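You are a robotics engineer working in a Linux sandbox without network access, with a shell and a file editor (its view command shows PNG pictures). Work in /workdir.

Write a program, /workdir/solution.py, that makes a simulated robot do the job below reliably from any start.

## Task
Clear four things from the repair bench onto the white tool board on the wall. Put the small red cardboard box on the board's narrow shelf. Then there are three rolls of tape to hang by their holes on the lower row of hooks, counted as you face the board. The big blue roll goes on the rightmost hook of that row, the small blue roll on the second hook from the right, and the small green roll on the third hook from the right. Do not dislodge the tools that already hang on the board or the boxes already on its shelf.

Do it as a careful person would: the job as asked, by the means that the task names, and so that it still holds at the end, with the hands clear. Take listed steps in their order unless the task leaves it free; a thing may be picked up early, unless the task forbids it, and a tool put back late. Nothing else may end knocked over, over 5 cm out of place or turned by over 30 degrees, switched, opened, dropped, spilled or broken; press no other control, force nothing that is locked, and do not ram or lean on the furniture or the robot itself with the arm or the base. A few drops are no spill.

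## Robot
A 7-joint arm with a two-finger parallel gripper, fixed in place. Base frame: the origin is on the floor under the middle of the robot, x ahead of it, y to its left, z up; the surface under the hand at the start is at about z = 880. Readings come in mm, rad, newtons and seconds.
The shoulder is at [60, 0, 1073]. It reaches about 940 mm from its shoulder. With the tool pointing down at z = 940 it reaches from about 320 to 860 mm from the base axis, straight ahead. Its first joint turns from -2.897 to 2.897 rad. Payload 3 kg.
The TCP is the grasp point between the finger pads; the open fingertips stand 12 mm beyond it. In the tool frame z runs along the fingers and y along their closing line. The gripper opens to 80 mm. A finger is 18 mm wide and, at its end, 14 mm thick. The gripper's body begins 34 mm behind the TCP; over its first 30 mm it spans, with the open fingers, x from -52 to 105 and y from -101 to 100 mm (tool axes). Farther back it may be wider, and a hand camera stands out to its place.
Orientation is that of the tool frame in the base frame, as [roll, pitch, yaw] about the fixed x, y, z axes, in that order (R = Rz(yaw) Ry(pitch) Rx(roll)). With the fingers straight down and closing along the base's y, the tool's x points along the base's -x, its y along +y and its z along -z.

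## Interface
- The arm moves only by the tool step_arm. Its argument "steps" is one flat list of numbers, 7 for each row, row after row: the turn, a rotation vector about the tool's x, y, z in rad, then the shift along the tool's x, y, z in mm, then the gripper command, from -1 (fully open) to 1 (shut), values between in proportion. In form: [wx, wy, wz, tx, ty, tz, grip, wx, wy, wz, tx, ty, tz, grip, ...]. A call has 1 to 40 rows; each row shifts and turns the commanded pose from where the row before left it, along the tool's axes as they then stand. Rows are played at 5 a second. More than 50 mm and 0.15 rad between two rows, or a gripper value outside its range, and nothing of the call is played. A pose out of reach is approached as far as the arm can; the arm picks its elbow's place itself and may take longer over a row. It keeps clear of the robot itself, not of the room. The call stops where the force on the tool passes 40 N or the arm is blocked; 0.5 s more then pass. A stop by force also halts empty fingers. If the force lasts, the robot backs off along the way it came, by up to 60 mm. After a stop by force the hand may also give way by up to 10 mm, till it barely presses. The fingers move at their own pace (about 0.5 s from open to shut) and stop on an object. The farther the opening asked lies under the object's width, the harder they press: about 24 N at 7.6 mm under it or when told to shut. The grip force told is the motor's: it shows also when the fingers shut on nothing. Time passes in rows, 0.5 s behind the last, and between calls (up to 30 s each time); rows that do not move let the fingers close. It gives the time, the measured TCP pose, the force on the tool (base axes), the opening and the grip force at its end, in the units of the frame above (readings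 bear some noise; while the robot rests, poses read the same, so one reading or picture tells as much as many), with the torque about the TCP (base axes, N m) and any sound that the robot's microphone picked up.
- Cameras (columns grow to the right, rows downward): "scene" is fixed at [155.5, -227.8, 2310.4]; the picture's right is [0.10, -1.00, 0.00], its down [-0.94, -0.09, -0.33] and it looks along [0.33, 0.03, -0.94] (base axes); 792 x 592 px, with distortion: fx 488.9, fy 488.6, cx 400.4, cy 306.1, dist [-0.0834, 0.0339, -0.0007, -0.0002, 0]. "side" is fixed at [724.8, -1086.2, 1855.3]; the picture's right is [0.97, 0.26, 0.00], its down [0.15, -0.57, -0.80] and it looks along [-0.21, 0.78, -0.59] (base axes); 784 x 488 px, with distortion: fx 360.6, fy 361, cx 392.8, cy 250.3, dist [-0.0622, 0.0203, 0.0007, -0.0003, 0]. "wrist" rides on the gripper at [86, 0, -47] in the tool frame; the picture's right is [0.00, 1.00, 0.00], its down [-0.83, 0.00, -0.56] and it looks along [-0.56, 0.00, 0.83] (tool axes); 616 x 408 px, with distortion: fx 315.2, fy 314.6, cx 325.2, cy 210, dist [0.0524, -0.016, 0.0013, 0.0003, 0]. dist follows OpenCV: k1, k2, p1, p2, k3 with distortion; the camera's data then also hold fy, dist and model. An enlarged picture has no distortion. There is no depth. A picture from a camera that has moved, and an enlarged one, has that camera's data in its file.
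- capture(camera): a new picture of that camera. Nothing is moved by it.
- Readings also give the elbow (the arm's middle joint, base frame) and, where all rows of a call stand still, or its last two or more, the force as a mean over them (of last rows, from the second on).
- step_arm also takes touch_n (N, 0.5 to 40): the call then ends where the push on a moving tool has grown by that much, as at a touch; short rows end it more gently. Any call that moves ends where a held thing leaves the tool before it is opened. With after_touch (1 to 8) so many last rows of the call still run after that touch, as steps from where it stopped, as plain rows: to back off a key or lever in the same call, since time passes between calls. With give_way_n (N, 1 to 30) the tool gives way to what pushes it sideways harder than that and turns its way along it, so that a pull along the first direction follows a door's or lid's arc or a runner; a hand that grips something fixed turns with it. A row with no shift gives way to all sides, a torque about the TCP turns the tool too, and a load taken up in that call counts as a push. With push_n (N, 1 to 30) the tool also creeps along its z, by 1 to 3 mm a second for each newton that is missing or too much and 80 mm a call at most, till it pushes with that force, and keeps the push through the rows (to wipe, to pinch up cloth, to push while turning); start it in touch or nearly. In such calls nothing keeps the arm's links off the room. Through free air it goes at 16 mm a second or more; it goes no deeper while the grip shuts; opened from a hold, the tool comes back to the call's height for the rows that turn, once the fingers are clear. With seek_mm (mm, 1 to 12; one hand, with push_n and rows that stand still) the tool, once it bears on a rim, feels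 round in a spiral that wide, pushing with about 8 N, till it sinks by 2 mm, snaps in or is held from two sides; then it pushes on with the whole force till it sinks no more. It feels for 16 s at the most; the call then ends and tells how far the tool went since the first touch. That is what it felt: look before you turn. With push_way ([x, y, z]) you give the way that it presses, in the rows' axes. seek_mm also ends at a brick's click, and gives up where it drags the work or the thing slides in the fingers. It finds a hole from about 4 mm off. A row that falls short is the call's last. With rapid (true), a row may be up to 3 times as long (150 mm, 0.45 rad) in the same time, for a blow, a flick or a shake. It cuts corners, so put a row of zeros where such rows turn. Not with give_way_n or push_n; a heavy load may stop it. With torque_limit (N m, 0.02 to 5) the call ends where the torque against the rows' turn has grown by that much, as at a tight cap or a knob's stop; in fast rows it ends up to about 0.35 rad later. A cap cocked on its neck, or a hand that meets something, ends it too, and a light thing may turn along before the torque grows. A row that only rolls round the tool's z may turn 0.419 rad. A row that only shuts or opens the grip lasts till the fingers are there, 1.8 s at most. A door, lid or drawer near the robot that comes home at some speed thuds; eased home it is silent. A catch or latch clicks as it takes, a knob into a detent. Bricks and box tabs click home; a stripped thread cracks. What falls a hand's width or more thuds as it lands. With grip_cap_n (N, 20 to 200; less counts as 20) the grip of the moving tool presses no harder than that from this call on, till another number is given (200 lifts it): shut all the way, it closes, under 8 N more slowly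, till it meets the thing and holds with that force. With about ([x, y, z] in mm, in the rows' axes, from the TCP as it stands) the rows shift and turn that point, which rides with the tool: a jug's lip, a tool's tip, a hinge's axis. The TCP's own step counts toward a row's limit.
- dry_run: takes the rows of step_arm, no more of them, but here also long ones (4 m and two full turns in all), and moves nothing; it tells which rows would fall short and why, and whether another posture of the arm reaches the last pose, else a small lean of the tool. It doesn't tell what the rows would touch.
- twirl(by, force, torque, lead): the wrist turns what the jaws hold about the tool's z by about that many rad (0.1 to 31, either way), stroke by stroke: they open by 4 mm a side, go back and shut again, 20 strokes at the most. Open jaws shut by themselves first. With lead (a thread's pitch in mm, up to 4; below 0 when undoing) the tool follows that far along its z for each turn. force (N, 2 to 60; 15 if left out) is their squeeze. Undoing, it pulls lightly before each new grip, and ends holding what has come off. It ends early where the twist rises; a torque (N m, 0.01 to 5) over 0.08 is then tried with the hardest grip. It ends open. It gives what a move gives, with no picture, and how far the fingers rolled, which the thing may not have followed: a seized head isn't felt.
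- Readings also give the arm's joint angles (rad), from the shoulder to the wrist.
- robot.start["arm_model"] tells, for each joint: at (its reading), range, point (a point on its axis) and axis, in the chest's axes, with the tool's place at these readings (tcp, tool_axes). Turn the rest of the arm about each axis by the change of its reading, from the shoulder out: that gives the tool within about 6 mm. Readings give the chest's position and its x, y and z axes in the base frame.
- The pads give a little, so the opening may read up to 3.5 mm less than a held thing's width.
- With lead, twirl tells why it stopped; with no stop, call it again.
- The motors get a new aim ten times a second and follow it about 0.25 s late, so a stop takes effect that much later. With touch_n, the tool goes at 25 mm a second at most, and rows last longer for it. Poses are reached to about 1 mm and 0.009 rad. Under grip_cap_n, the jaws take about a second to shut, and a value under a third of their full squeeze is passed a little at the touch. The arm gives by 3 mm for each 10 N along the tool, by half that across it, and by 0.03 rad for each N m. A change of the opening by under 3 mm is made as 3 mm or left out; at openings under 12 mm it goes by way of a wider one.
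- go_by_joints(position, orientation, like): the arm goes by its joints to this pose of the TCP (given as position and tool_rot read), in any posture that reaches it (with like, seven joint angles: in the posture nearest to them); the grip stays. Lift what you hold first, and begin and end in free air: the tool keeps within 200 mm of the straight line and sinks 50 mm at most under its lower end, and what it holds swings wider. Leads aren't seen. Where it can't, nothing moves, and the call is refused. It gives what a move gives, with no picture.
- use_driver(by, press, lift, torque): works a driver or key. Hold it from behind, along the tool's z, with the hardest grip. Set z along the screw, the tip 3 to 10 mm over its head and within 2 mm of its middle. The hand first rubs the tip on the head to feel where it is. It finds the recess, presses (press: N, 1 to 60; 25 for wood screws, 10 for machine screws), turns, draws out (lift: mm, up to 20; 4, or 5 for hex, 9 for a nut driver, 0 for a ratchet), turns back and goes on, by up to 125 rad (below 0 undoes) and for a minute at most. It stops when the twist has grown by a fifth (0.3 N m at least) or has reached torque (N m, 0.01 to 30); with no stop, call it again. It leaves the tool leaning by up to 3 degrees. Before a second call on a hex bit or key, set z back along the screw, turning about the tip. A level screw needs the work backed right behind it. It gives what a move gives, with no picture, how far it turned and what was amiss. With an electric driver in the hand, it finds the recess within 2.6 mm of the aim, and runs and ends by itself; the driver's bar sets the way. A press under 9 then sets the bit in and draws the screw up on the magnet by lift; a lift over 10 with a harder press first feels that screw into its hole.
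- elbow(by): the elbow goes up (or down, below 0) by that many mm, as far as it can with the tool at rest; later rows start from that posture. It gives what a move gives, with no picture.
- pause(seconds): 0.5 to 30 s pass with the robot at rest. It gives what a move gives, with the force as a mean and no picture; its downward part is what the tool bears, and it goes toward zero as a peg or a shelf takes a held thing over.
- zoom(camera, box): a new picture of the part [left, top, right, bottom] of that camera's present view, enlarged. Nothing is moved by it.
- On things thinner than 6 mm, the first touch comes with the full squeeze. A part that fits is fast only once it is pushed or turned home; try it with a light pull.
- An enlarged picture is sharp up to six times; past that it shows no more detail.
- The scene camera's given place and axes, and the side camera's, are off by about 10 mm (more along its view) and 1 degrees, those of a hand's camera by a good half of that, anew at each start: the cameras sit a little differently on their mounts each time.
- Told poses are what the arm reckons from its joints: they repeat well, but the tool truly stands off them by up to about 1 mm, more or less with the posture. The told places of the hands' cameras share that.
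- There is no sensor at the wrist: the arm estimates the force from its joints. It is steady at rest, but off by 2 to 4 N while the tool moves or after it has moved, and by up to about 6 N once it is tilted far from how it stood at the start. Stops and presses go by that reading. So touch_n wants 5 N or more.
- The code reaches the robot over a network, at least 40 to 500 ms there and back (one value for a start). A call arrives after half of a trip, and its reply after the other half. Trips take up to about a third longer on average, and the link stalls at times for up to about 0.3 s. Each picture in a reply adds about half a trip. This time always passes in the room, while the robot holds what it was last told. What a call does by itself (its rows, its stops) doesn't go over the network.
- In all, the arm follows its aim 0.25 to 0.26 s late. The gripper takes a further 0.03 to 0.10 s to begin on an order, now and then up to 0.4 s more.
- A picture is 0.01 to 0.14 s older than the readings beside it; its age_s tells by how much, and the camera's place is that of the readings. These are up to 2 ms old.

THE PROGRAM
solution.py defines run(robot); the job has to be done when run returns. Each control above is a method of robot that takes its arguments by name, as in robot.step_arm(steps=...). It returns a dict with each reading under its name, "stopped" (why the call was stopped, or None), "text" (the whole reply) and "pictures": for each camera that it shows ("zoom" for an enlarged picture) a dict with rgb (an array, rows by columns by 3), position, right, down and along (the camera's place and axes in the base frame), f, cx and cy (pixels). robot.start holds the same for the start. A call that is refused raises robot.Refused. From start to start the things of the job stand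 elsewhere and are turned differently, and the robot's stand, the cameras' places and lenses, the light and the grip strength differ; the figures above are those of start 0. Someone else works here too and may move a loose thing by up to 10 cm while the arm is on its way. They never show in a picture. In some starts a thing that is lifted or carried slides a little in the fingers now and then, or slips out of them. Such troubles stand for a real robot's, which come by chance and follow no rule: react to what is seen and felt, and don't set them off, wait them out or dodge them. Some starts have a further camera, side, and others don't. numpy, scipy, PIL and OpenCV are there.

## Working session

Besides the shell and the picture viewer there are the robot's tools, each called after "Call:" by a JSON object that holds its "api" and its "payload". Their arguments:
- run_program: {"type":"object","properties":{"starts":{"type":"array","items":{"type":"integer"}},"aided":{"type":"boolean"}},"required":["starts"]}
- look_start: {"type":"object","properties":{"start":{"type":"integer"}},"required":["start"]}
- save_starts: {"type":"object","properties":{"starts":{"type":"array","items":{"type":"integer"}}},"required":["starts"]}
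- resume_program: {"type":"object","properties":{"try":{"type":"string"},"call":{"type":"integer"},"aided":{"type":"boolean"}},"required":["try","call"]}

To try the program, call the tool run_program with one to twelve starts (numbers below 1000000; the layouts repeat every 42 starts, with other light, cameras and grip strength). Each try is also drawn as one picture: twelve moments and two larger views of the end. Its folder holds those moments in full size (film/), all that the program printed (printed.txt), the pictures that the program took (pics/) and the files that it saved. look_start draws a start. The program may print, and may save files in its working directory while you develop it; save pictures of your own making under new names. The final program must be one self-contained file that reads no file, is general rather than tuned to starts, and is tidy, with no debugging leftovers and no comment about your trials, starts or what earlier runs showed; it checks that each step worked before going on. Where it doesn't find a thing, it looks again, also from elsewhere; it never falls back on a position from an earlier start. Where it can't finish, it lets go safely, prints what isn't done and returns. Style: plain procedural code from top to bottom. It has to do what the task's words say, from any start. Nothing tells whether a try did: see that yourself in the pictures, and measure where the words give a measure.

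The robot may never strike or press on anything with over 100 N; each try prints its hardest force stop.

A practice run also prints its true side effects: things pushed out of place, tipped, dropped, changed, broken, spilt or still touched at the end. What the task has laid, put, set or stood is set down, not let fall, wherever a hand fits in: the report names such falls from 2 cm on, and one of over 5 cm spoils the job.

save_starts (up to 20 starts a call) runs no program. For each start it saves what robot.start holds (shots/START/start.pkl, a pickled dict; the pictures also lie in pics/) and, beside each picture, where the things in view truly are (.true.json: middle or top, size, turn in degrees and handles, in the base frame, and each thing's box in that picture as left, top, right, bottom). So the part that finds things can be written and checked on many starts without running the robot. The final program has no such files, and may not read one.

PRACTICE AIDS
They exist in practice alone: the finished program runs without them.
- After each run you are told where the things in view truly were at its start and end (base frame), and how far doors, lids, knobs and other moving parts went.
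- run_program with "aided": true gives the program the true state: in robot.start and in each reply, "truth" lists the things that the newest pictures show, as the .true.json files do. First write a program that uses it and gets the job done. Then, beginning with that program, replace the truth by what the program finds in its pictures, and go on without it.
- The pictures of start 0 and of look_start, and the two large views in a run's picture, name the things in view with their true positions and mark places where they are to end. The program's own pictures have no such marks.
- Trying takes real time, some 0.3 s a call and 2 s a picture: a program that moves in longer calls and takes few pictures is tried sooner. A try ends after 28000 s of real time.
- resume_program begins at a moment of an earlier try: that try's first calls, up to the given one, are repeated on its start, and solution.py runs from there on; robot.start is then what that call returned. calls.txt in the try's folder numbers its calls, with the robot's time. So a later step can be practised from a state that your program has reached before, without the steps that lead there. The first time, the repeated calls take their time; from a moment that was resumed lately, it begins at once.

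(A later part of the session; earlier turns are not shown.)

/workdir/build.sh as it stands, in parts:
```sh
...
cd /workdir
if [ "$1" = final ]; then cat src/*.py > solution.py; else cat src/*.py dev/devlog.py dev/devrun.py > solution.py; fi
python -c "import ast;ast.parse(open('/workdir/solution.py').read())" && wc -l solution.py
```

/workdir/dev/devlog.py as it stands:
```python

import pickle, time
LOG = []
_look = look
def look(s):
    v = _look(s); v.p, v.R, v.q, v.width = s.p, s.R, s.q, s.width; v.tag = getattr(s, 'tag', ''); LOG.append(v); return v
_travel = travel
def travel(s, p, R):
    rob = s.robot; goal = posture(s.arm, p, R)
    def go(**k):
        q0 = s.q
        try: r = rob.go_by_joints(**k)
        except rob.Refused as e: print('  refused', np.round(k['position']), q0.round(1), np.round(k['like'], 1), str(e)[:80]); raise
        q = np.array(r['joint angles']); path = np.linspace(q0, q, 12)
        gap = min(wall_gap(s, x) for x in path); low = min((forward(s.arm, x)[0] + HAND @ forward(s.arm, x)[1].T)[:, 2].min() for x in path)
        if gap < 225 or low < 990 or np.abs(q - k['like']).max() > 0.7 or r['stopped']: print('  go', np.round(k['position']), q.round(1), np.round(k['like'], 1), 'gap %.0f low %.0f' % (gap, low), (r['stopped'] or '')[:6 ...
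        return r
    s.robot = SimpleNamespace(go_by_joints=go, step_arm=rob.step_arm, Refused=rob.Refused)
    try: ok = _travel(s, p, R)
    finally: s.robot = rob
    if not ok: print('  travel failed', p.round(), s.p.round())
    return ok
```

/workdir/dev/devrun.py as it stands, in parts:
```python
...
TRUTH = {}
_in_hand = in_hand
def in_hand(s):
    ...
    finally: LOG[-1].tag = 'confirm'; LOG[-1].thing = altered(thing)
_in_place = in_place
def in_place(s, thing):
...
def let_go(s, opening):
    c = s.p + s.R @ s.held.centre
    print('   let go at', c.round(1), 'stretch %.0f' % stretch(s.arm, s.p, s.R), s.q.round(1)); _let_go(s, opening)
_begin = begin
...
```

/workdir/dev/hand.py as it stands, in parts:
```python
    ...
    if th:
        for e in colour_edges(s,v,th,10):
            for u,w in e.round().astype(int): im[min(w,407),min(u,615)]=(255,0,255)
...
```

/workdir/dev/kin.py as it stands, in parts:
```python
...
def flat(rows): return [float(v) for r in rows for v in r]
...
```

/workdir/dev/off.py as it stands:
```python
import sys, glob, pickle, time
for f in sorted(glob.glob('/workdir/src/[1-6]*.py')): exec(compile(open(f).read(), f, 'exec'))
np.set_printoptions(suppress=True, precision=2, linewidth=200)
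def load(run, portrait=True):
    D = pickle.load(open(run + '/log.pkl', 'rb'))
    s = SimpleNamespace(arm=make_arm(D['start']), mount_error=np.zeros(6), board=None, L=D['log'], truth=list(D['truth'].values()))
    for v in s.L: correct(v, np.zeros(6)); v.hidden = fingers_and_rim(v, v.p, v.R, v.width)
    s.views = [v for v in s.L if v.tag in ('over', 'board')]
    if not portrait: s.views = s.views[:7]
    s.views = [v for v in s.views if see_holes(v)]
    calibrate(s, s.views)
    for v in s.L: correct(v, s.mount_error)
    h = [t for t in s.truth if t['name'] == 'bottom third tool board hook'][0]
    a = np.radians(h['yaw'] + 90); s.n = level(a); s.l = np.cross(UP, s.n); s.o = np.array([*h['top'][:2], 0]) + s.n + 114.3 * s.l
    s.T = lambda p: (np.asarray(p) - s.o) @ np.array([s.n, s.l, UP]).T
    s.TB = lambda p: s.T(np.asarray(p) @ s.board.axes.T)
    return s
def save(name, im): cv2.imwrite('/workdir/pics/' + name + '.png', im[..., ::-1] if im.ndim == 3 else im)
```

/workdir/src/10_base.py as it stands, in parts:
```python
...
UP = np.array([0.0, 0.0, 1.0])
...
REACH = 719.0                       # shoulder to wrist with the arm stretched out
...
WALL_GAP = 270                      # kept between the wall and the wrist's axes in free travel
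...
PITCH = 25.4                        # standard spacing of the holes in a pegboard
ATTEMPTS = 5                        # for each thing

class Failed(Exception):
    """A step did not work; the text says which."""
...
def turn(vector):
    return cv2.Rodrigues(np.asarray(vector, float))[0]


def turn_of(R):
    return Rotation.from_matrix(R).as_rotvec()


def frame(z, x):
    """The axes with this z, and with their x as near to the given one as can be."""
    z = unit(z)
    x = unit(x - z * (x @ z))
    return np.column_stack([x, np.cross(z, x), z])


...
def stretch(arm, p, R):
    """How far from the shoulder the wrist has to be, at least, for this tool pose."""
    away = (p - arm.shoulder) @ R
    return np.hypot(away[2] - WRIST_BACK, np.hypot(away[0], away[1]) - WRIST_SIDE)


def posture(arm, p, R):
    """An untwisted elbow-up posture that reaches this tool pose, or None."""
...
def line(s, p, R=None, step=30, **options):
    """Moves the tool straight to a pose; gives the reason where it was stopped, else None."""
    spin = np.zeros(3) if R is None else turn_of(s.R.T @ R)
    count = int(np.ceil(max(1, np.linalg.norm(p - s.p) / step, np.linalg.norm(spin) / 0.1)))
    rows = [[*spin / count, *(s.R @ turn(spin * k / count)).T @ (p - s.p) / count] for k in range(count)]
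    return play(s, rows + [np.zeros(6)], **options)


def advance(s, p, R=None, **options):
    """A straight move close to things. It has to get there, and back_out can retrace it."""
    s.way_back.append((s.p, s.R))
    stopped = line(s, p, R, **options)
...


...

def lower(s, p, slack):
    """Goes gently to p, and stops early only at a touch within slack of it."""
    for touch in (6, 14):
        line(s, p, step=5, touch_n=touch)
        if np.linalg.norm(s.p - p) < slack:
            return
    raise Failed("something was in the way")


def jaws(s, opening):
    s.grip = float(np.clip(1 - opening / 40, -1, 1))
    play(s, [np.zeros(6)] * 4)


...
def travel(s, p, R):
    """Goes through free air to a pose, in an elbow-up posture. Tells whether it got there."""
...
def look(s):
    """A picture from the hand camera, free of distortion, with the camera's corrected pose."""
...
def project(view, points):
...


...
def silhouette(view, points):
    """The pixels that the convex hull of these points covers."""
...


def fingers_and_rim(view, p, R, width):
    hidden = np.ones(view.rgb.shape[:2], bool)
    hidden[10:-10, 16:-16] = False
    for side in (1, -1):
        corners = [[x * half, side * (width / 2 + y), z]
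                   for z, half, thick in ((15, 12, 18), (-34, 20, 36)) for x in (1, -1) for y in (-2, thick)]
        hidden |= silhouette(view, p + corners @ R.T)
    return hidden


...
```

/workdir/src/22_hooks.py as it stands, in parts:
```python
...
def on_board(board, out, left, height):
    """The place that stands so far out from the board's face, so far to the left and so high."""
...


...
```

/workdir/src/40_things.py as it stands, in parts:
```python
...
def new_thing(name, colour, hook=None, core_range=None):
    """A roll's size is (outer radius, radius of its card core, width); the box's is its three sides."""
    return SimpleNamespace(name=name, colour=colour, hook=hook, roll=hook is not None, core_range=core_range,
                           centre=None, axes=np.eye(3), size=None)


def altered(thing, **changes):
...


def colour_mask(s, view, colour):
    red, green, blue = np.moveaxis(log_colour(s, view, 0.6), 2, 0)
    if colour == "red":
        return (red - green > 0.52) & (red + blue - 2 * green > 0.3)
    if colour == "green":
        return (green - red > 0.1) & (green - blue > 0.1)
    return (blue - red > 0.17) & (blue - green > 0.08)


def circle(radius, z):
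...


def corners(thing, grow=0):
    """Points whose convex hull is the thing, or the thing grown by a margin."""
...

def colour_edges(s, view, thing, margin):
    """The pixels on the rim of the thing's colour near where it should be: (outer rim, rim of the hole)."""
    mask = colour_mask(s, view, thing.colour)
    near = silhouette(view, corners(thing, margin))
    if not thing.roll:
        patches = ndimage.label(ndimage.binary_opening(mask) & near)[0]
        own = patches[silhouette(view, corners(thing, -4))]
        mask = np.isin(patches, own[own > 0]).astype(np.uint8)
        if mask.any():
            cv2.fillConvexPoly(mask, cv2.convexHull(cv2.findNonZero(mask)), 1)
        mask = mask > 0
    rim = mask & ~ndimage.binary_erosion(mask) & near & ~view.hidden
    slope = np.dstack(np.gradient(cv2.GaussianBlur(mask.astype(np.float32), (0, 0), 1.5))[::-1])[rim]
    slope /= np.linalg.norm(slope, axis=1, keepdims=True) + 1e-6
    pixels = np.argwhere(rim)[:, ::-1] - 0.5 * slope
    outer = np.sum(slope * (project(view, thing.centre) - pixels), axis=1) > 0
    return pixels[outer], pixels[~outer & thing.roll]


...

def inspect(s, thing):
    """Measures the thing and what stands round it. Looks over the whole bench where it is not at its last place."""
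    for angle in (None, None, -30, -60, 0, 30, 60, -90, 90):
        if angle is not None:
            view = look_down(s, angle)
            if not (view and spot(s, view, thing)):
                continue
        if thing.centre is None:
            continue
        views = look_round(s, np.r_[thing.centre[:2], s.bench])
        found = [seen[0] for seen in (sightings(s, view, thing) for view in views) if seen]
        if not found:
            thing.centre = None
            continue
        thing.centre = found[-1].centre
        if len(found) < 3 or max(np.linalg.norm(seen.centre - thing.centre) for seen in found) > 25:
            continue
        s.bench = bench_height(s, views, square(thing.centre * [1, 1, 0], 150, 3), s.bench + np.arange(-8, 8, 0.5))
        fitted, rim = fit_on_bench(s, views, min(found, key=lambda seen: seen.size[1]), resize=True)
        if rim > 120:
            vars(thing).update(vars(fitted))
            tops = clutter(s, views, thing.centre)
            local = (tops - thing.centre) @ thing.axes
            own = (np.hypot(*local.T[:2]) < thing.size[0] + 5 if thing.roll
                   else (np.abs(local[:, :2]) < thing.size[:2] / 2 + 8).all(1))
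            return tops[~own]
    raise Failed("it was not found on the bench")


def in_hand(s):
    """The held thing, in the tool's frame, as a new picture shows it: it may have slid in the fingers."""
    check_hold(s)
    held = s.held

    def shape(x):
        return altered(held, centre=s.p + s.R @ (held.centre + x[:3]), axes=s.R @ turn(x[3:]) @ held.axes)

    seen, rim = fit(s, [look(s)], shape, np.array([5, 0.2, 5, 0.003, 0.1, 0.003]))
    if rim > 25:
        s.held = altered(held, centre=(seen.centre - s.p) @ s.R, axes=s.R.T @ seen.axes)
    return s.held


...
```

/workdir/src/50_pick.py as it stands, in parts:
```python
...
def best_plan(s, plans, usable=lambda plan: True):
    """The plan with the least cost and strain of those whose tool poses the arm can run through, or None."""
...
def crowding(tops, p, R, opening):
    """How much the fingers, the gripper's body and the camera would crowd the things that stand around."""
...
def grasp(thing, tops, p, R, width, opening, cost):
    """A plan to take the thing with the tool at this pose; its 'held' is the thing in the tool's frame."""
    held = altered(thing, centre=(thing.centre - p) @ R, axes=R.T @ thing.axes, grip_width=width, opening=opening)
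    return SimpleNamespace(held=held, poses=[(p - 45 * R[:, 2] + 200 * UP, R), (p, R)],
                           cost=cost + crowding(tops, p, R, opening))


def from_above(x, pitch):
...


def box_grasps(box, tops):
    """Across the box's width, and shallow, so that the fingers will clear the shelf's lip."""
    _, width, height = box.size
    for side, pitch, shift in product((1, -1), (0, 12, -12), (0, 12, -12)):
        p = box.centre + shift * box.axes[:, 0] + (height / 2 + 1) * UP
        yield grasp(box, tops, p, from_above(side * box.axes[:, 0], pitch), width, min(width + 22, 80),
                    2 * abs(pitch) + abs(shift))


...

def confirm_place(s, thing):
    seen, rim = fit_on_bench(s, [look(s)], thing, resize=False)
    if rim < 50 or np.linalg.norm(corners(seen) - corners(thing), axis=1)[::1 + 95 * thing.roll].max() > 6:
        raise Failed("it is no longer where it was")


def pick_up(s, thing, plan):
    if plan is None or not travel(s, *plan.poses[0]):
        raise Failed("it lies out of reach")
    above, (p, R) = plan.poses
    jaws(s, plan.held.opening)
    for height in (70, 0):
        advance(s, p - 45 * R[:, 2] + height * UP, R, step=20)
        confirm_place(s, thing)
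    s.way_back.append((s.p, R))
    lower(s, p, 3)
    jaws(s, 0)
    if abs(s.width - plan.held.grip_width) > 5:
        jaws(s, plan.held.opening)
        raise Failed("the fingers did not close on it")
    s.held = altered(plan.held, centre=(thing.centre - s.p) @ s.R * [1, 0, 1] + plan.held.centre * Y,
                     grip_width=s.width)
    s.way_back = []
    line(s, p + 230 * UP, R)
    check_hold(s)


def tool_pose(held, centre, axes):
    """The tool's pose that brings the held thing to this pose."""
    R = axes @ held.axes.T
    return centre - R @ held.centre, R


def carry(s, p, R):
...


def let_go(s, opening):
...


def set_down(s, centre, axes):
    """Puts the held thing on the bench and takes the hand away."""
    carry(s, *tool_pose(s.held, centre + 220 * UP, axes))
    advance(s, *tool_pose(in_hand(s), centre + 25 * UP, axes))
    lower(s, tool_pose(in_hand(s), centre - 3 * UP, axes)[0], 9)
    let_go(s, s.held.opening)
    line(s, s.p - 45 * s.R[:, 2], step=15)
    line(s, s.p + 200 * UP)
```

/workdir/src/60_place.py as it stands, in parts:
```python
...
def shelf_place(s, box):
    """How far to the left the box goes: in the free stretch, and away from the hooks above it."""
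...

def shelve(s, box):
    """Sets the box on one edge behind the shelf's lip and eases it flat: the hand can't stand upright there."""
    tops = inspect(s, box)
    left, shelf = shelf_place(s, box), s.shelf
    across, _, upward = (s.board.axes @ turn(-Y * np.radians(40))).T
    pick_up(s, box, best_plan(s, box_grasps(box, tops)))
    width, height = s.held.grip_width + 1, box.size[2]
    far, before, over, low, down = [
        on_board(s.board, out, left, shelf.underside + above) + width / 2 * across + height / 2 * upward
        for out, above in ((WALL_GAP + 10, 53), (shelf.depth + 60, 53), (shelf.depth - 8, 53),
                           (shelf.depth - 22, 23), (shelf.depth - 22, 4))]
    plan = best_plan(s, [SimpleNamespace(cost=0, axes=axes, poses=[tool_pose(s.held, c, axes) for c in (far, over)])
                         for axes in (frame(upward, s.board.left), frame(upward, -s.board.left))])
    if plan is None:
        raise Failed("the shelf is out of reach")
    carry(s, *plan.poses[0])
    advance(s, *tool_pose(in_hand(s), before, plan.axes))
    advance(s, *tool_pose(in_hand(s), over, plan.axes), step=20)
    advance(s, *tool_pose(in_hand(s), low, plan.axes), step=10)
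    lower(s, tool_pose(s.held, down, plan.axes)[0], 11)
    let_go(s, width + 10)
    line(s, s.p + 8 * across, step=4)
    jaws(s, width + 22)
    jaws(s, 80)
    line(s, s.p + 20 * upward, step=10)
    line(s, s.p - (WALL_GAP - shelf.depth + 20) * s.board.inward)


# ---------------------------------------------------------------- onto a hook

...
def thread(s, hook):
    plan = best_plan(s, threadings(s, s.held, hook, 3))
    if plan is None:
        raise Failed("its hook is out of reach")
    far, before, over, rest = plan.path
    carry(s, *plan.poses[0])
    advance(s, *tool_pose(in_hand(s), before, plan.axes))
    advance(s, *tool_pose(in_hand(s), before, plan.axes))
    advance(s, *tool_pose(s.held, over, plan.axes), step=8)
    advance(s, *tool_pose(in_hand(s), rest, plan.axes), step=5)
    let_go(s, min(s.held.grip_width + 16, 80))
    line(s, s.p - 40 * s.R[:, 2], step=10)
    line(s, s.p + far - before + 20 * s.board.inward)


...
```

View /workdir/pics/m0.png

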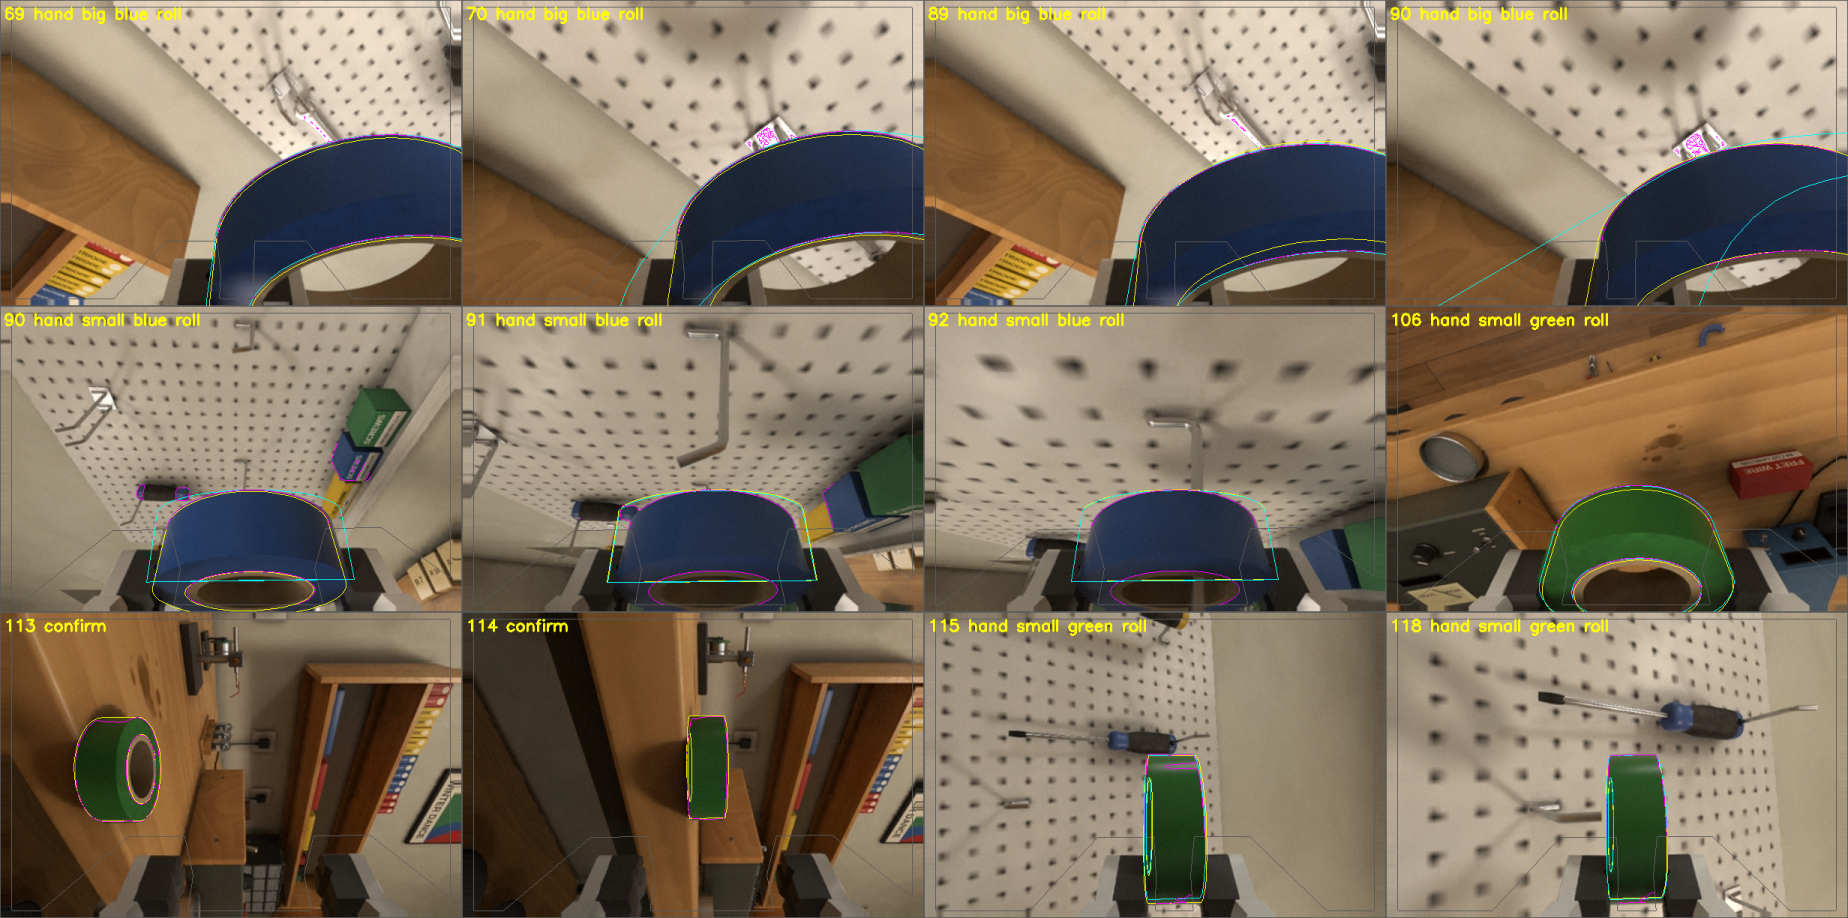

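```bash
cd /workdir; python - <<'E'
p='src/40_things.py'; t=open(p).read()
a=t.index('def colour_edges'); b=t.index('def inspect(')
t=t[:a]+'''def rims(view, thing):
    """Point sets whose hulls should show as rims: the whole thing, and a roll's core or a box's unlabelled faces."""
    eye, whole = (view.eye - thing.centre) @ thing.axes, corners(thing)
    if thing.roll:
        return whole, thing.centre + circle(thing.size[1], np.sign(eye[2]) * thing.size[2] / 2) @ thing.axes.T
    local = (whole - thing.centre) @ thing.axes
    return whole, whole[(local[:, 2] > 0) | (np.sign(local[:, 0]) * eye[0] > thing.size[0] / 2)]


def outside_by(view, points, pixels):
    """By how many pixels each pixel lies outside the points' convex hull, and the outward direction there."""
    shown = project(view, points)
    hull = shown[cv2.convexHull(shown.astype(np.float32), returnPoints=False)[:, 0]]
    normals = (np.roll(hull, -1, axis=0) - hull) @ [[0, -1], [1, 0]]
    normals /= np.linalg.norm(normals, axis=1, keepdims=True) + 1e-9
    gaps = pixels @ normals.T - np.sum(hull * normals, axis=1)
    return gaps.max(1), normals[gaps.argmax(1)]


def colour_edges(s, view, thing, margin):
    """The pixels where the thing's colour ends, within a margin of its outer rim and of its core; mm per pixel."""
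    mask = ndimage.binary_opening(colour_mask(s, view, thing.colour)) & silhouette(view, corners(thing, margin))
    patches = ndimage.label(mask)[0]
    mask &= np.isin(patches, patches[silhouette(view, corners(thing, -4))])
    if not thing.roll and mask.any():
        mask = cv2.fillConvexPoly(mask.astype(np.uint8), cv2.convexHull(np.argwhere(mask)[:, ::-1]), 1) > 0
    rim = mask & ~ndimage.binary_erosion(mask) & ~view.hidden
    inward = np.dstack(np.gradient(cv2.GaussianBlur(mask.astype(np.float32), (0, 0), 1.5))[::-1])[rim]
    inward /= np.linalg.norm(inward, axis=1, keepdims=True) + 1e-6
    pixels = np.argwhere(rim)[:, ::-1] - 0.5 * inward
    scale = (thing.centre - view.eye) @ view.axes[:, 2] / view.K[0, 0]
    gaps = []
    for points, sign in zip(rims(view, thing), (-1, 1)):
        gap, normal = outside_by(view, points, pixels)
        gaps.append(np.where(sign * np.sum(normal * inward, axis=1) > 0.5, np.abs(gap) * scale, np.inf))
    at_core = (gaps[1] < gaps[0]) & thing.roll
    return pixels[~at_core & (gaps[0] < margin)], pixels[at_core & (gaps[1] < margin)], scale


def rim_misfit(thing, views, edges):
    """How far, in mm, the seen rims are from the thing's. A box's red may end anywhere on its labelled sides."""
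    misfits = []
    for view, (outer, core, scale) in zip(views, edges):
        whole, part = rims(view, thing)
        gap = outside_by(view, whole, outer)[0]
        if thing.roll:
            misfits += [scale * gap, scale * outside_by(view, part, core)[0]]
        else:
            misfits.append(scale * (np.maximum(gap, 0) + np.minimum(outside_by(view, part, outer)[0], 0)))
    return np.concatenate(misfits)


def fit(s, views, shape, spread, margin):
    """The x, about 0 give or take spread, at which shape(x) fits the views; and the length of rim that fits."""
    x = np.zeros(len(spread))
    for reach in margin * np.array([1, 0.5, 0.25]):
        edges = [colour_edges(s, view, shape(x * spread), reach) for view in views]
        x = least_squares(lambda x: np.r_[rim_misfit(shape(x * spread), views, edges), x], x,
                          loss="cauchy", f_scale=reach / 7, max_nfev=30).x
    fitting = np.sum(np.abs(rim_misfit(shape(x * spread), views, edges)) < margin / 14)
    return x * spread, fitting * edges[0][2] / len(views)


def fit_on_bench(s, views, thing, resize):
    """The thing's place on the bench, with resize its size too; and the length of rim that fits."""
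    def shape(x):
        size = thing.size + x[3:] if resize else thing.size
        return altered(thing, size=size, axes=turn(UP * x[2]) @ thing.axes,
                       centre=np.r_[thing.centre[:2] + x[:2], s.bench + size[2] / 2])

    x, rim = fit(s, views, shape, np.array([10, 10, 0.2] + [10] * 3 * resize), 20)
    return shape(x), rim


'''+t[b:]
a=t.index('def in_hand(')
t=t[:a]+'''def shifted(held, x):
    """The held thing, shifted by x[:3], turned by x[3:6] and grown by x[6:]."""
    return altered(held, centre=turn(x[3:6]) @ held.centre + x[:3], axes=turn(x[3:6]) @ held.axes,
                   size=held.size + x[6:])


def fit_in_hand(s, view, held, spread):
    def shape(x):
        moved = shifted(held, x)
        return altered(moved, centre=s.p + s.R @ moved.centre, axes=s.R @ moved.axes)

    return fit(s, [view], shape, np.array(spread), 10)


def note_hold(s, held):
    """Notes how the thing looks in the fingers while it still rests on the bench, to tell later slides by."""
    x, s.held_rim = fit_in_hand(s, look(s), held, [1] * 3 + [0.02] * 3 + [1] * 3)
    s.held, s.held_look = held, shifted(held, x)


def check_hold(s):
    if abs(s.width - s.held.grip_width) > 5:
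        raise Failed("it slipped out of the fingers")


def in_hand(s):
    """The held thing, in the tool's frame, as a new picture shows it: it may have slid in the fingers."""
    check_hold(s)
    x, rim = fit_in_hand(s, look(s), s.held_look, [2, 0, 2, 0, 0.05, 0, 0, 0, 0])
    if rim > 0.5 * s.held_rim and np.linalg.norm(x[:3]) < 20:
        s.held, s.held_look = shifted(s.held, x), shifted(s.held_look, x)
    return s.held


'''
t=t.replace("    return (blue - red > 0.17) & (blue - green > 0.08)","    return (blue - red > 0.17) & (blue - green > 0.08) & (view.rgb[..., 0] < 200)")
open(p,'w').write(t)
p='src/10_base.py'; t=open(p).read()
t=t.replace("((15, 12, 18), (-34, 20, 36))","((13, 10, 17), (-34, 18, 36))")
open(p,'w').write(t)
p='dev/hand.py'; t=open(p).read()
t=t.replace("colour_edges(s,v,th,10):","colour_edges(s,v,th,10)[:2]:")
open(p,'w').write(t)
E
python dev/t8.py runs/012_start{0,7,57,60}
cat > dev/t12.py <<'E'
exec(open('/workdir/dev/off.py').read())
for run in sys.argv[1:]:
    D=pickle.load(open(run+'/log.pkl','rb')); L=D['log']; s=SimpleNamespace(**D['s']); print(run)
    last=-5
    for i,v in enumerate(L):
        if not hasattr(v,'held'): continue
        v.hidden=fingers_and_rim(v,v.p,v.R,v.width); s.p,s.R,s.width=v.p,v.R,v.width; look=lambda s:v
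        if i>last+1: note_hold(s,v.before); h0=s.held; print(i,v.tag,'ref',(s.held_look.centre-h0.centre).round(1),np.degrees(turn_of(s.held_look.axes@h0.axes.T)).round(1),(s.held_look.size-h0.size).round(1),round(s.held_rim))
        else:
            x,rim=fit_in_hand(s, v, s.held_look, [2, 0, 2, 0, 0.05, 0, 0, 0, 0]); in_hand(s); print('    ',i,(s.held.centre-h0.centre).round(1),np.degrees(turn_of(s.held.axes@h0.axes.T)).round(1),round(rim))
        last=i
E
python dev/t12.py runs/014_start0 runs/015_start{4,57,14} | cut -c1-110
```

```text
runs/012_start0 879.0 -605.0000174486587
  box [0, 1, 1] 4 [3. 6.] err [  1.3  -0.2 900.9] [89.7 38.2 40.8] 28.5 215 0.3
  big [0, 0, 1] 4 [3. 4.] err [  1.3  -0.3 893. ] [55.7 41.4 23.9] -0.3 521 0.4
  blue [0, 1, 1] 4 [2. 2.] err [  1.1  -0.4 889.4] [30.3 20.6 18.8] 3.5 251 0.4
  green [0, 1, 1] 4 [2. 1.] err [  0.9  -0.3 889. ] [30.1 20.7 19.1] -1.4 259 0.3
runs/012_start7 879.0 -606.3983395179407
  box [1, 0, 0] 4 [4. 7.] err [ -0.    0.4 901.9] [88.5 38.  41.8] 16.4 218 0.3
  big [0, 1, 1] 4 [2. 2.] err [  0.4  -0.1 892.9] [55.5 41.3 23.7] 1.9 534 0.4
  blue [1, 1, 0] 4 [2. 1.] err [ -0.4  -0.2 889.9] [30.4 20.4 18.7] 0.2 257 0.4
  green [1, 1, 0] 4 [2. 1.] err [  0.   -0.3 889.9] [30.3 20.5 17.9] 0.0 269 0.4
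runs/012_start57 879.0 -606.1936242178731
  box [1, 0, 0] 4 [2. 2.] err [  0.7   0.4 899.7] [89.7 41.9 38.4] 168.0 204 0.3
  big [0, 1, 1] 4 [3. 3.] err [  0.7  -0.5 892.4] [55.7 41.2 24.8] -1.4 529 0.4
  blue [1, 1, 0] 4 [1. 1.] err [  0.1  -0.1 889.5] [30.5 20.4 18.9] -1.3 263 0.4
  green [1, 1, 0] 4 [1. 1.] err [  0.3  -0.1 890.3] [30.5 20.4 17.6] 1.6 267 0.4
runs/012_start60 881.0 -605.0002435032601
  box [0, 1, 0] 4 [2. 7.] err [ -0.2  -1.2 901.4] [89.4 38.3 43.7] 146.7 202 0.3
  big [0, 1, 1] 4 [4. 4.] err [ -0.1  -1.1 892.2] [55.7 41.2 24.5] 0.8 528 0.4
  blue [1, 1, 1] 4 [2. 1.] err [ -0.2  -1.2 888.8] [30.5 20.4 19.6] 1.4 257 0.4
  green [1, 1, 0] 4 [1. 0.] err [ -0.4  -1.1 888.8] [30.5 20.4 18.7] -0.1 270 0.4
runs/014_start0
28 hand red box ref [-0.3 -0.4 -0.1] [ 0.5 -0.3  0.1] [-0.1 -2.   2.8] 137
     29 [-0.1  0.   0. ] [-0.  -0.1 -0. ] 135
     30 [-0.2  0.   0.6] [ 0.   0.2 -0. ] 137
     31 [ 0.   0.  -3.2] [-0.  -0.4 -0. ] 96
40 hand red box ref [-0.9 -0.3 -0.1] [ 0.2 -0.5 -0.1] [-0.1 -2.   2.7] 137
     41 [-0.   0.  -0.3] [ 0.  -0.1  0. ] 131
     42 [-0.3  0.  -0.6] [ 0. -0.  0.] 137
51 hand big blue roll ref [0.5 0.1 0.4] [ 0.   0.4 -0. ] [0.  0.1 1.1] 170
     52 [-0.5  0.   1.3] [-0.   1.3 -0. ] 173
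     53 [-0.3  0.   0.8] [-0.   0.9 -0. ] 172
62 hand small blue roll ref [ 0.1 -0.8  6.3] [-0.3 -0.1 -0.1] [0.2 0.2 1.1] 153
     63 [0.2 0.  0.4] [-0.   0.1  0. ] 149
     64 [0.3 0.  0.3] [-0.  -0.1 -0. ] 160
73 hand small green roll ref [ 0.1 -1.1  1.5] [ 0.8  0.3 -1.2] [1.1 0.  0.5] 130
     74 [-2.3  0.   0.8] [-0.   1.3  0. ] 124
     75 [-1.8  0.   1.2] [-0.   1.9  0. ] 121
runs/015_start4
21 hand red box ref [-0.5  0.5 -0.2] [ 0.1 -0.1  0.1] [-0.1 -2.3  2.3] 120
     22 [-0.1  0.   0. ] [ 0.  -0.3  0. ] 121
     23 [0.  0.  0.3] [ 0.  -0.3  0. ] 121
32 hand big blue roll ref [ 1.9 -0.3  0.1] [-0.   0.2 -2.3] [-0.1  0.1  1.5] 144
     33 [-0.1  0.   0.4] [0.  0.6 0. ] 144
     34 [ 0.3  0.  -0.4] [-0.  -0.4 -0. ] 143
     35 [ 0.6  0.  -1.6] [-0. -2. -0.] 141
     36 [0.1 0.  1.2] [-0.  1. -0.] 145
45 hand big blue roll ref [ 1.5 -0.   0. ] [-0.1  0.3  0.1] [ 0.  -0.   1.1] 143
     46 [-0.3  0.   0.7] [ 0.   0.8 -0. ] 144
     47 [0.1 0.  0.5] [ 0.   0.7 -0. ] 144
64 hand small blue roll ref [-0.1  0.8 -0.1] [0.6 0.  0. ] [-0.2 -0.1  0.2] 117
     65 [-2.2  0.   1.2] [-0.   2.1 -0. ] 117
     66 [ 0.6  0.  -0.1] [-0.   0.3 -0. ] 120
75 hand small green roll ref [1.7 0.7 0.4] [ 0.3  0.2 -0.2] [-0.1 -0.2  0.2] 119
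     76 [-0.7  0.  -0. ] [-0.   0.2 -0. ] 111
     77 [-0.5  0.   0.5] [ 0.   0.1 -0. ] 118
runs/015_start57
21 hand red box ref [0.7 0.  0.1] [-0.1 -0.3 -0.2] [ 0.1 -4.6  1.5] 138
     22 [ 0.4  0.  -0.2] [ 0.   0.2 -0. ] 138
     23 [ 0.1  0.  -0.2] [ 0.   0.2 -0. ] 138
32 hand big blue roll ref [ 0.  -0.9 -0.3] [-0.1  0.4  0. ] [0.1 0.4 0.9] 156
     33 [ 0.2  0.  -0.4] [ 0.  -0.4  0. ] 155
     34 [ 0.1  0.  -0.6] [ 0.  -0.7  0. ] 155
43 hand small blue roll ref [-0.   0.3  1.2] [0.2 0.2 0. ] [-0.7 -0.3 -0.1] 127
     44 [0.1 0.  0.1] [ 0.  -0.1 -0. ] 130
     45 [-0.   0.   0.5] [ 0.   0.3 -0. ] 117
54 hand small green roll ref [-1.  -0.1 -2.4] [-0.1 -4.6  0. ] [-0.5 -0.5  1.2] 142
     55 [-0.4  0.   0.5] [ 0.   0.2 -0. ] 142
     56 [0.1 0.  0.2] [ 0.   0.1 -0. ] 141
runs/015_start14
21 hand red box ref [ 0.1  0.7 -1.3] [-0.6  0.2 -0.9] [ 0.  -3.4  0.5] 118
     22 [-0.1  0.  -0.7] [ 0.  -0.3  0. ] 116
31 hand red box ref [-0.3  0.5 -0.9] [-0.2 -0.5 -0.7] [-0.  -2.7  0.5] 118
     32 [-0.4  0.   1.3] [ 0.   0.5 -0. ] 113
41 hand red box ref [-1.7 -0.2  0. ] [-0.2  0.4 -0.1] [-0.  -1.8  0. ] 120
     42 [0.4 0.  0.3] [-0.   0.1  0. ] 118
51 hand red box ref [-1.6 -0.2 -0. ] [ 0.2 -0.5  0.1] [-0.  -2.   2.4] 139
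     52 [0.3 0.  0.1] [ 0.   0.3 -0. ] 139
61 hand red box ref [-1.4  0.2 -0.1] [-0.3 -0.2 -0.1] [-0.  -2.6  2. ] 138
     62 [0. 0. 0.] [-0.   0.3  0. ] 133
79 hand big blue roll ref [0.  1.  1.1] [-0. -0.  0.] [-0.2  0.2  2.9] 170
     80 [-0.3  0.   1.9] [ 0.   1.9 -0. ] 174
     81 [-0.2  0.   1.7] [ 0.   1.6 -0. ] 173
90 hand small blue roll ref [0.2 0.2 0.2] [ 0.  -0.   0.2] [ 0.1 -0.1  0.4] 131
     91 [-0.4  0.   0.5] [0. 0. 0.] 124
     92 [-0.4  0.   0.2] [ 0.   0.1 -0. ] 132
106 hand small green roll ref [ 1.3 -0.4  0.1] [ 0.6 -0.4  0.1] [ 0.2 -0.2  0.8] 130
     107 [ 0.1  0.  -0.5] [-0. -1.  0.] 112
115 hand small green roll ref [ 0.3 -1.1  0.1] [1.6 0.1 0.9] [ 0.3  0.  -0.9] 110
     116 [-0.5  0.   0.3] [ 0.  -0.6  0. ] 109
     117 [-0.6  0.   0.6] [ 0.  25.3  0. ] 110
     118 [-0.4  0.   0.5] [ 0.  16.4  0. ] 110
```

```bash
cd /workdir; cat > dev/t13.py <<'E'
exec(open('/workdir/dev/off.py').read())
for run in sys.argv[1:]:
    D=pickle.load(open(run+'/log.pkl','rb')); s=SimpleNamespace(**D['s']); shelf=s.shelf
    box=altered(new_thing('b','red'),size=np.array([90,40,40.])); left=shelf_place(s,box); print(run,left,s.arm.shoulder@s.board.axes)
    for th in (40,43,46):
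      for pitch in (0,12,-12):
        box.centre=np.array([500,0,900.]); held=grasp(box,np.zeros((0,3)),box.centre+20.5*UP,from_above(X,pitch),40,62,0).held
        across, _, upward = (s.board.axes @ turn(-Y * np.radians(th))).T
        C=[on_board(s.board, out, left, shelf.underside + above) + 20 * across + 20 * upward for out, above in ((WALL_GAP + 10, 40), (shelf.depth - 8, 33), (shelf.depth - 22, 23), (shelf.depth - 22, 4),(shelf.depth - 28, 13))]
        for side in (1,-1):
            P=[tool_pose(held,c,frame(upward,side*s.board.left)) for c in C]
            print(th,pitch,side,[int(stretch(s.arm,*p)) for p in P],posture(s.arm,*P[0]),posture(s.arm,*P[2]))
E
python dev/t13.py runs/015_start7 runs/015_start14
```

```text
runs/015_start7 44.80899749593387 [  42.46  -42.39 1073.  ]
40 0 1 [574, 715, 720, 710, 720] [ 0.95 -0.2   0.01  1.76 -0.14  0.9   1.79] None
40 0 -1 [574, 715, 720, 710, 720] [ 0.95 -0.2   0.01  1.76 -0.14  0.9  -1.35] None
40 12 1 [569, 712, 718, 707, 717] [ 0.91 -0.21 -0.01  1.78  0.17  0.87  1.55] [0.85 0.67 0.04 0.58 0.15 1.18 1.57]
40 12 -1 [581, 721, 726, 716, 726] [ 1.   -0.17  0.01  1.72 -0.42  1.   -1.14] None
40 -12 1 [581, 721, 726, 716, 726] [ 0.99 -0.18  0.03  1.72 -0.42  1.    2.  ] None
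40 -12 -1 [569, 712, 718, 707, 717] [ 0.91 -0.21 -0.01  1.78  0.17  0.87 -1.59] [ 0.85  0.67  0.04  0.58  0.15  1.18 -1.57]
43 0 1 [561, 702, 708, 698, 708] [ 0.95 -0.23  0.01  1.82 -0.16  0.82  1.8 ] [ 0.92  0.55 -0.02  0.81 -0.09  1.03  1.71]
43 0 -1 [561, 702, 708, 698, 708] [ 0.95 -0.23  0.01  1.82 -0.16  0.82 -1.34] [ 0.92  0.55 -0.02  0.81 -0.09  1.03 -1.43]
43 12 1 [557, 699, 706, 696, 705] [ 0.92 -0.24 -0.01  1.84  0.17  0.78  1.54] [0.85 0.54 0.03 0.85 0.16 1.   1.54]
43 12 -1 [568, 708, 714, 704, 714] [ 0.99 -0.21  0.02  1.77 -0.45  0.93 -1.11] [ 1.    0.63 -0.07  0.68 -0.31  1.14 -1.29]
43 -12 1 [568, 708, 714, 704, 714] [ 0.77 -0.21  0.22  1.78 -0.39  0.91  2.  ] [ 1.    0.63 -0.07  0.68 -0.31  1.14  1.85]
43 -12 -1 [557, 699, 706, 696, 705] [ 0.92 -0.24 -0.01  1.84  0.17  0.78 -1.61] [ 0.85  0.54  0.03  0.85  0.16  1.   -1.6 ]
46 0 1 [548, 690, 696, 686, 696] [ 0.94 -0.26  0.01  1.88 -0.18  0.74  1.82] [ 0.92  0.48 -0.02  0.97 -0.1   0.9   1.72]
46 0 -1 [548, 690, 696, 686, 696] [ 0.94 -0.26  0.01  1.88 -0.18  0.74 -1.32] [ 0.92  0.48 -0.02  0.97 -0.1   0.9  -1.42]
46 12 1 [544, 688, 694, 684, 694] [ 0.93 -0.27 -0.01  1.9   0.18  0.7   1.52] [0.85 0.47 0.03 0.99 0.17 0.88 1.51]
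46 12 -1 [556, 696, 703, 693, 702] [ 0.98 -0.23  0.03  1.83 -0.49  0.86 -1.07] [ 1.    0.52 -0.07  0.89 -0.35  1.   -1.24]
46 -12 1 [556, 696, 703, 693, 702] [ 0.61 -0.25  0.34  1.84 -0.36  0.82  2.  ] [ 1.    0.52 -0.07  0.89 -0.35  1.    1.9 ]
46 -12 -1 [544, 688, 694, 684, 694] [ 0.93 -0.27 -0.01  1.9   0.18  0.7  -1.62] [ 0.85  0.47  0.03  0.99  0.17  0.88 -1.63]
runs/015_start14 -55.22826285643109 [  42.49  -42.51 1072.9 ]
40 0 1 [569, 710, 716, 706, 716] [ 0.76 -0.23 -0.    1.79  0.02  0.88  1.54] [0.77 0.63 0.   0.65 0.01 1.16 1.55]
40 0 -1 [569, 710, 716, 706, 716] [ 0.76 -0.23 -0.    1.79  0.02  0.88 -1.6 ] [ 0.77  0.63  0.    0.65  0.01  1.16 -1.59]
40 12 1 [571, 712, 718, 708, 718] [ 0.72 -0.21 -0.02  1.77  0.32  0.93  1.31] [0.69 0.69 0.06 0.55 0.23 1.23 1.43]
40 12 -1 [569, 711, 717, 707, 717] [ 0.8  -0.22  0.01  1.78 -0.29  0.91 -1.37] [ 0.84  0.66 -0.05  0.61 -0.21  1.19 -1.46]
40 -12 1 [569, 711, 717, 707, 717] [ 0.8  -0.22  0.01  1.78 -0.29  0.91  1.78] [ 0.84  0.66 -0.05  0.61 -0.21  1.19  1.68]
40 -12 -1 [571, 712, 718, 708, 718] [ 0.72 -0.21 -0.02  1.77  0.32  0.93 -1.84] [ 0.69  0.69  0.06  0.54  0.23  1.23 -1.71]
43 0 1 [556, 698, 704, 694, 703] [ 0.76 -0.26 -0.    1.85  0.02  0.8   1.54] [0.77 0.51 0.   0.88 0.01 1.   1.55]
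43 0 -1 [556, 698, 704, 694, 703] [ 0.76 -0.26 -0.    1.85  0.02  0.8  -1.61] [ 0.77  0.51  0.    0.88  0.01  1.   -1.59]
43 12 1 [558, 700, 706, 696, 706] [ 0.73 -0.24 -0.02  1.83  0.34  0.85  1.28] [0.69 0.54 0.06 0.84 0.26 1.04 1.38]
43 12 -1 [556, 699, 705, 695, 705] [ 0.79 -0.25  0.02  1.84 -0.3   0.83 -1.34] [ 0.84  0.53 -0.05  0.86 -0.23  1.02 -1.42]
43 -12 1 [556, 699, 705, 695, 705] [ 0.79 -0.25  0.02  1.84 -0.3   0.83  1.8 ] [ 0.84  0.53 -0.05  0.86 -0.23  1.02  1.72]
43 -12 -1 [558, 700, 706, 696, 706] [ 0.73 -0.24 -0.02  1.83  0.34  0.85 -1.86] [ 0.69  0.54  0.06  0.84  0.26  1.04 -1.76]
46 0 1 [543, 686, 692, 682, 692] [ 0.76 -0.28 -0.    1.9   0.03  0.72  1.53] [0.77 0.44 0.   1.02 0.02 0.87 1.55]
46 0 -1 [543, 686, 692, 682, 692] [ 0.76 -0.28 -0.    1.9   0.03  0.72 -1.61] [ 0.77  0.44  0.    1.02  0.02  0.87 -1.59]
46 12 1 [545, 688, 694, 684, 694] [ 0.74 -0.27 -0.02  1.88  0.37  0.77  1.25] [0.69 0.46 0.06 0.99 0.28 0.92 1.34]
46 12 -1 [543, 687, 693, 683, 693] [ 0.78 -0.28  0.02  1.89 -0.32  0.75 -1.32] [ 0.84  0.46 -0.05  1.   -0.26  0.9  -1.39]
46 -12 1 [543, 687, 693, 683, 693] [ 0.78 -0.28  0.02  1.89 -0.32  0.75  1.82] [ 0.84  0.46 -0.05  1.   -0.26  0.9   1.76]
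46 -12 -1 [545, 688, 694, 684, 694] [ 0.74 -0.27 -0.02  1.88  0.37  0.77 -1.89] [ 0.69  0.46  0.06  0.99  0.28  0.92 -1.8 ]
```

```bash
cd /workdir; python - <<'E'
p='src/10_base.py'; t=open(p).read()
a=t.index('def lower('); b=t.index('def jaws(')
t=t[:a]+'''def ease(s, p, R, slack, touch=6):
    """Goes gently to a pose, and ends early only at a touch within slack of it; back_out can retrace it."""
    s.way_back.append((s.p, s.R))
    for extra in (0, 8):
        line(s, p, R, step=5, touch_n=touch + extra)
        if np.linalg.norm(s.p - p) < slack:
            return
    raise Failed("something was in the way")


'''+t[b:]
t=t.replace("ATTEMPTS = 5 ","ATTEMPTS = 6 ")
open(p,'w').write(t)

p='src/40_things.py'; t=open(p).read()
t=t.replace("centre=None, axes=np.eye(3), size=None)","centre=None, axes=np.eye(3), size=None, bad_grasps=[])")
open(p,'w').write(t)

p='src/50_pick.py'; t=open(p).read()
a=t.index('def confirm_place('); b=t.index('def tool_pose(')
t=t[:a]+'''def confirm_place(s, thing):
    seen, rim = fit_on_bench(s, [look(s)], thing, resize=False)
    turned = 0 if thing.roll else np.linalg.norm(turn_of(seen.axes @ thing.axes.T))
    if rim < 50 or np.linalg.norm(seen.centre - thing.centre) > 5 or turned > 0.12:
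        raise Failed("it is no longer where it was")


def pick_up(s, thing, plan):
    if plan is None or not travel(s, *plan.poses[0]):
        raise Failed("it lies out of reach")
    p, R = plan.poses[1]
    jaws(s, plan.held.opening)
    for height in (70, 0):
        advance(s, p - 45 * R[:, 2] + height * UP, R, step=20)
        confirm_place(s, thing)
    thing.bad_grasps.append(R)
    ease(s, p, R, 3)
    jaws(s, 0)
    if abs(s.width - plan.held.grip_width) > 5:
        jaws(s, plan.held.opening)
        raise Failed("the fingers did not close on it")
    thing.bad_grasps.pop()
    note_hold(s, altered(plan.held, centre=plan.held.centre + (p - s.p) @ R * [1, 0, 1], grip_width=s.width))
    s.way_back = []
    line(s, p + 230 * UP, R)
    check_hold(s)


'''+t[b:]
t=t.replace("    lower(s, tool_pose(in_hand(s), centre - 3 * UP, axes)[0], 9)","    ease(s, *tool_pose(in_hand(s), centre - 3 * UP, axes), 9)")
t=t.replace('''    return SimpleNamespace(held=held, poses=[(p - 45 * R[:, 2] + 200 * UP, R), (p, R)],
                           cost=cost + crowding(tops, p, R, opening))''','''    cost += crowding(tops, p, R, opening) + sum(100 * max(0, R[:, 0] @ bad[:, 0]) ** 8 for bad in thing.bad_grasps)
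    return SimpleNamespace(held=held, poses=[(p - 45 * R[:, 2] + 200 * UP, R), (p, R)], cost=cost)''')
t=t.replace("(height / 2 + 1) * UP","(min(28.5, height - 9) + 12 - height / 2) * UP")
open(p,'w').write(t)

p='src/60_place.py'; t=open(p).read()
a=t.index('def shelve('); b=t.index('# ---------------------------------------------------------------- onto a hook')
t=t[:a]+'''def shelvings(s, held):
    """Plans to bring the box, leaning back, over the shelf's lip and down on one edge behind it."""
    shelf, left = s.shelf, shelf_place(s, held)
    for lean, side in product((40, 43, 46), (1, -1)):
        across, _, upward = (s.board.axes @ turn(-Y * np.radians(lean))).T
        from_edge = (held.grip_width + 1) / 2 * across + held.size[2] / 2 * upward
        path = [on_board(s.board, out, left, shelf.underside + above) + from_edge
                for out, above in ((WALL_GAP + 10, 45), (shelf.depth + 30, 45), (shelf.depth - 8, 36),
                                   (shelf.depth - 22, 23), (shelf.depth - 22, 4))]
        axes = frame(upward, side * s.board.left)
        poses = [tool_pose(held, path[k], axes) for k in (0, 3)]
        if stretch(s.arm, *poses[1]) < REACH - 8:
            yield SimpleNamespace(cost=10 * lean, poses=poses, path=path, axes=axes, tipping=(lean / 2 - 12) * across)


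def shelve(s, box):
    """The hand can't stand upright over the shelf, so the box is set on one edge and then tipped flat."""
    tops = inspect(s, box)
    pick_up(s, box, best_plan(s, box_grasps(box, tops), lambda plan: any(shelvings(s, plan.held))))
    plan = best_plan(s, shelvings(s, s.held))
    if plan is None:
        raise Failed("the shelf is out of reach")
    far, before, over, low, down = plan.path
    carry(s, *plan.poses[0])
    advance(s, *tool_pose(in_hand(s), before, plan.axes))
    advance(s, *tool_pose(in_hand(s), over, plan.axes), step=10)
    ease(s, *tool_pose(in_hand(s), low, plan.axes), 4, touch=12)
    ease(s, *tool_pose(s.held, down, plan.axes), 10)
    width = s.width
    let_go(s, width + 11)
    line(s, s.p + plan.tipping, step=4)
    jaws(s, width + 23)
    jaws(s, 80)
    line(s, s.p + 20 * plan.axes[:, 2], step=10)
    line(s, s.p + far - before - 50 * s.board.inward)


'''+t[b:]
t=t.replace('''    advance(s, *tool_pose(s.held, over, plan.axes), step=8)
    advance(s, *tool_pose(in_hand(s), rest, plan.axes), step=5)
''','''    ease(s, *tool_pose(s.held, over, plan.axes), 4, touch=12)
    ease(s, *tool_pose(in_hand(s), rest, plan.axes), 7, touch=10)
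''')
open(p,'w').write(t)

p='dev/devrun.py'; t=open(p).read()
a=t.index('_in_hand = in_hand'); b=t.index('_in_place = in_place')
t=t[:a]+'''def true_one(s, th, c):
    ts = [t for t in LOG[-1].truth if ('tape' in t['name'] if th.roll else 'fret wire' in t['name'])]
    return min(ts, key=lambda t: np.linalg.norm(t['centre'] - c)) if ts else None
_in_hand = in_hand
def in_hand(s):
    before = s.held; lb = s.held_look; h = _in_hand(s); v = LOG[-1]; v.tag = 'hand ' + h.name[4:]; v.held = s.held_look; v.before = lb
    d = h.centre - before.centre; a = np.degrees(turn_of(h.axes @ before.axes.T)); c = s.p + s.R @ h.centre; t = true_one(s, h, c)
    e = (c - t['centre']) @ s.R if t else np.zeros(3)
    if h is before or np.abs(d).max() > 2 or np.abs(a).max() > 3 or np.abs(e).max() > 2.5: print('   in hand', len(LOG) - 1, 'REJECTED' * (h is before), d.round(1), a[1].round(1), h.centre.round(1), 'err', e.round(1) if t else '')
    return h
_note_hold = note_hold
def note_hold(s, held):
    _note_hold(s, held); v = LOG[-1]; v.tag = 'hand ref'; v.held = s.held_look; v.before = s.held
_confirm = confirm_place
def confirm_place(s, thing):
    try: _confirm(s, thing)
    finally: LOG[-1].tag = 'confirm'; LOG[-1].thing = altered(thing)
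'''+t[b:]
t=t.replace("print('   let go at', c.round(1),","print('   let go at', c.round(1), 'w %.1f' % s.width,")
open(p,'w').write(t)
p='dev/devlog.py'; t=open(p).read()
t=t.replace("    v = _look(s); ","""    rob = s.robot; got = []
    def capture(**k): got.append(rob.capture(**k)); return got[0]
    s.robot = SimpleNamespace(capture=capture)
    try: v = _look(s)
    finally: s.robot = rob
    v.truth = got[0].get('truth', []); """)
open(p,'w').write(t)
E
grep -n "lower(" src/*.py; ./build.sh
```

```text
1322 solution.py
```

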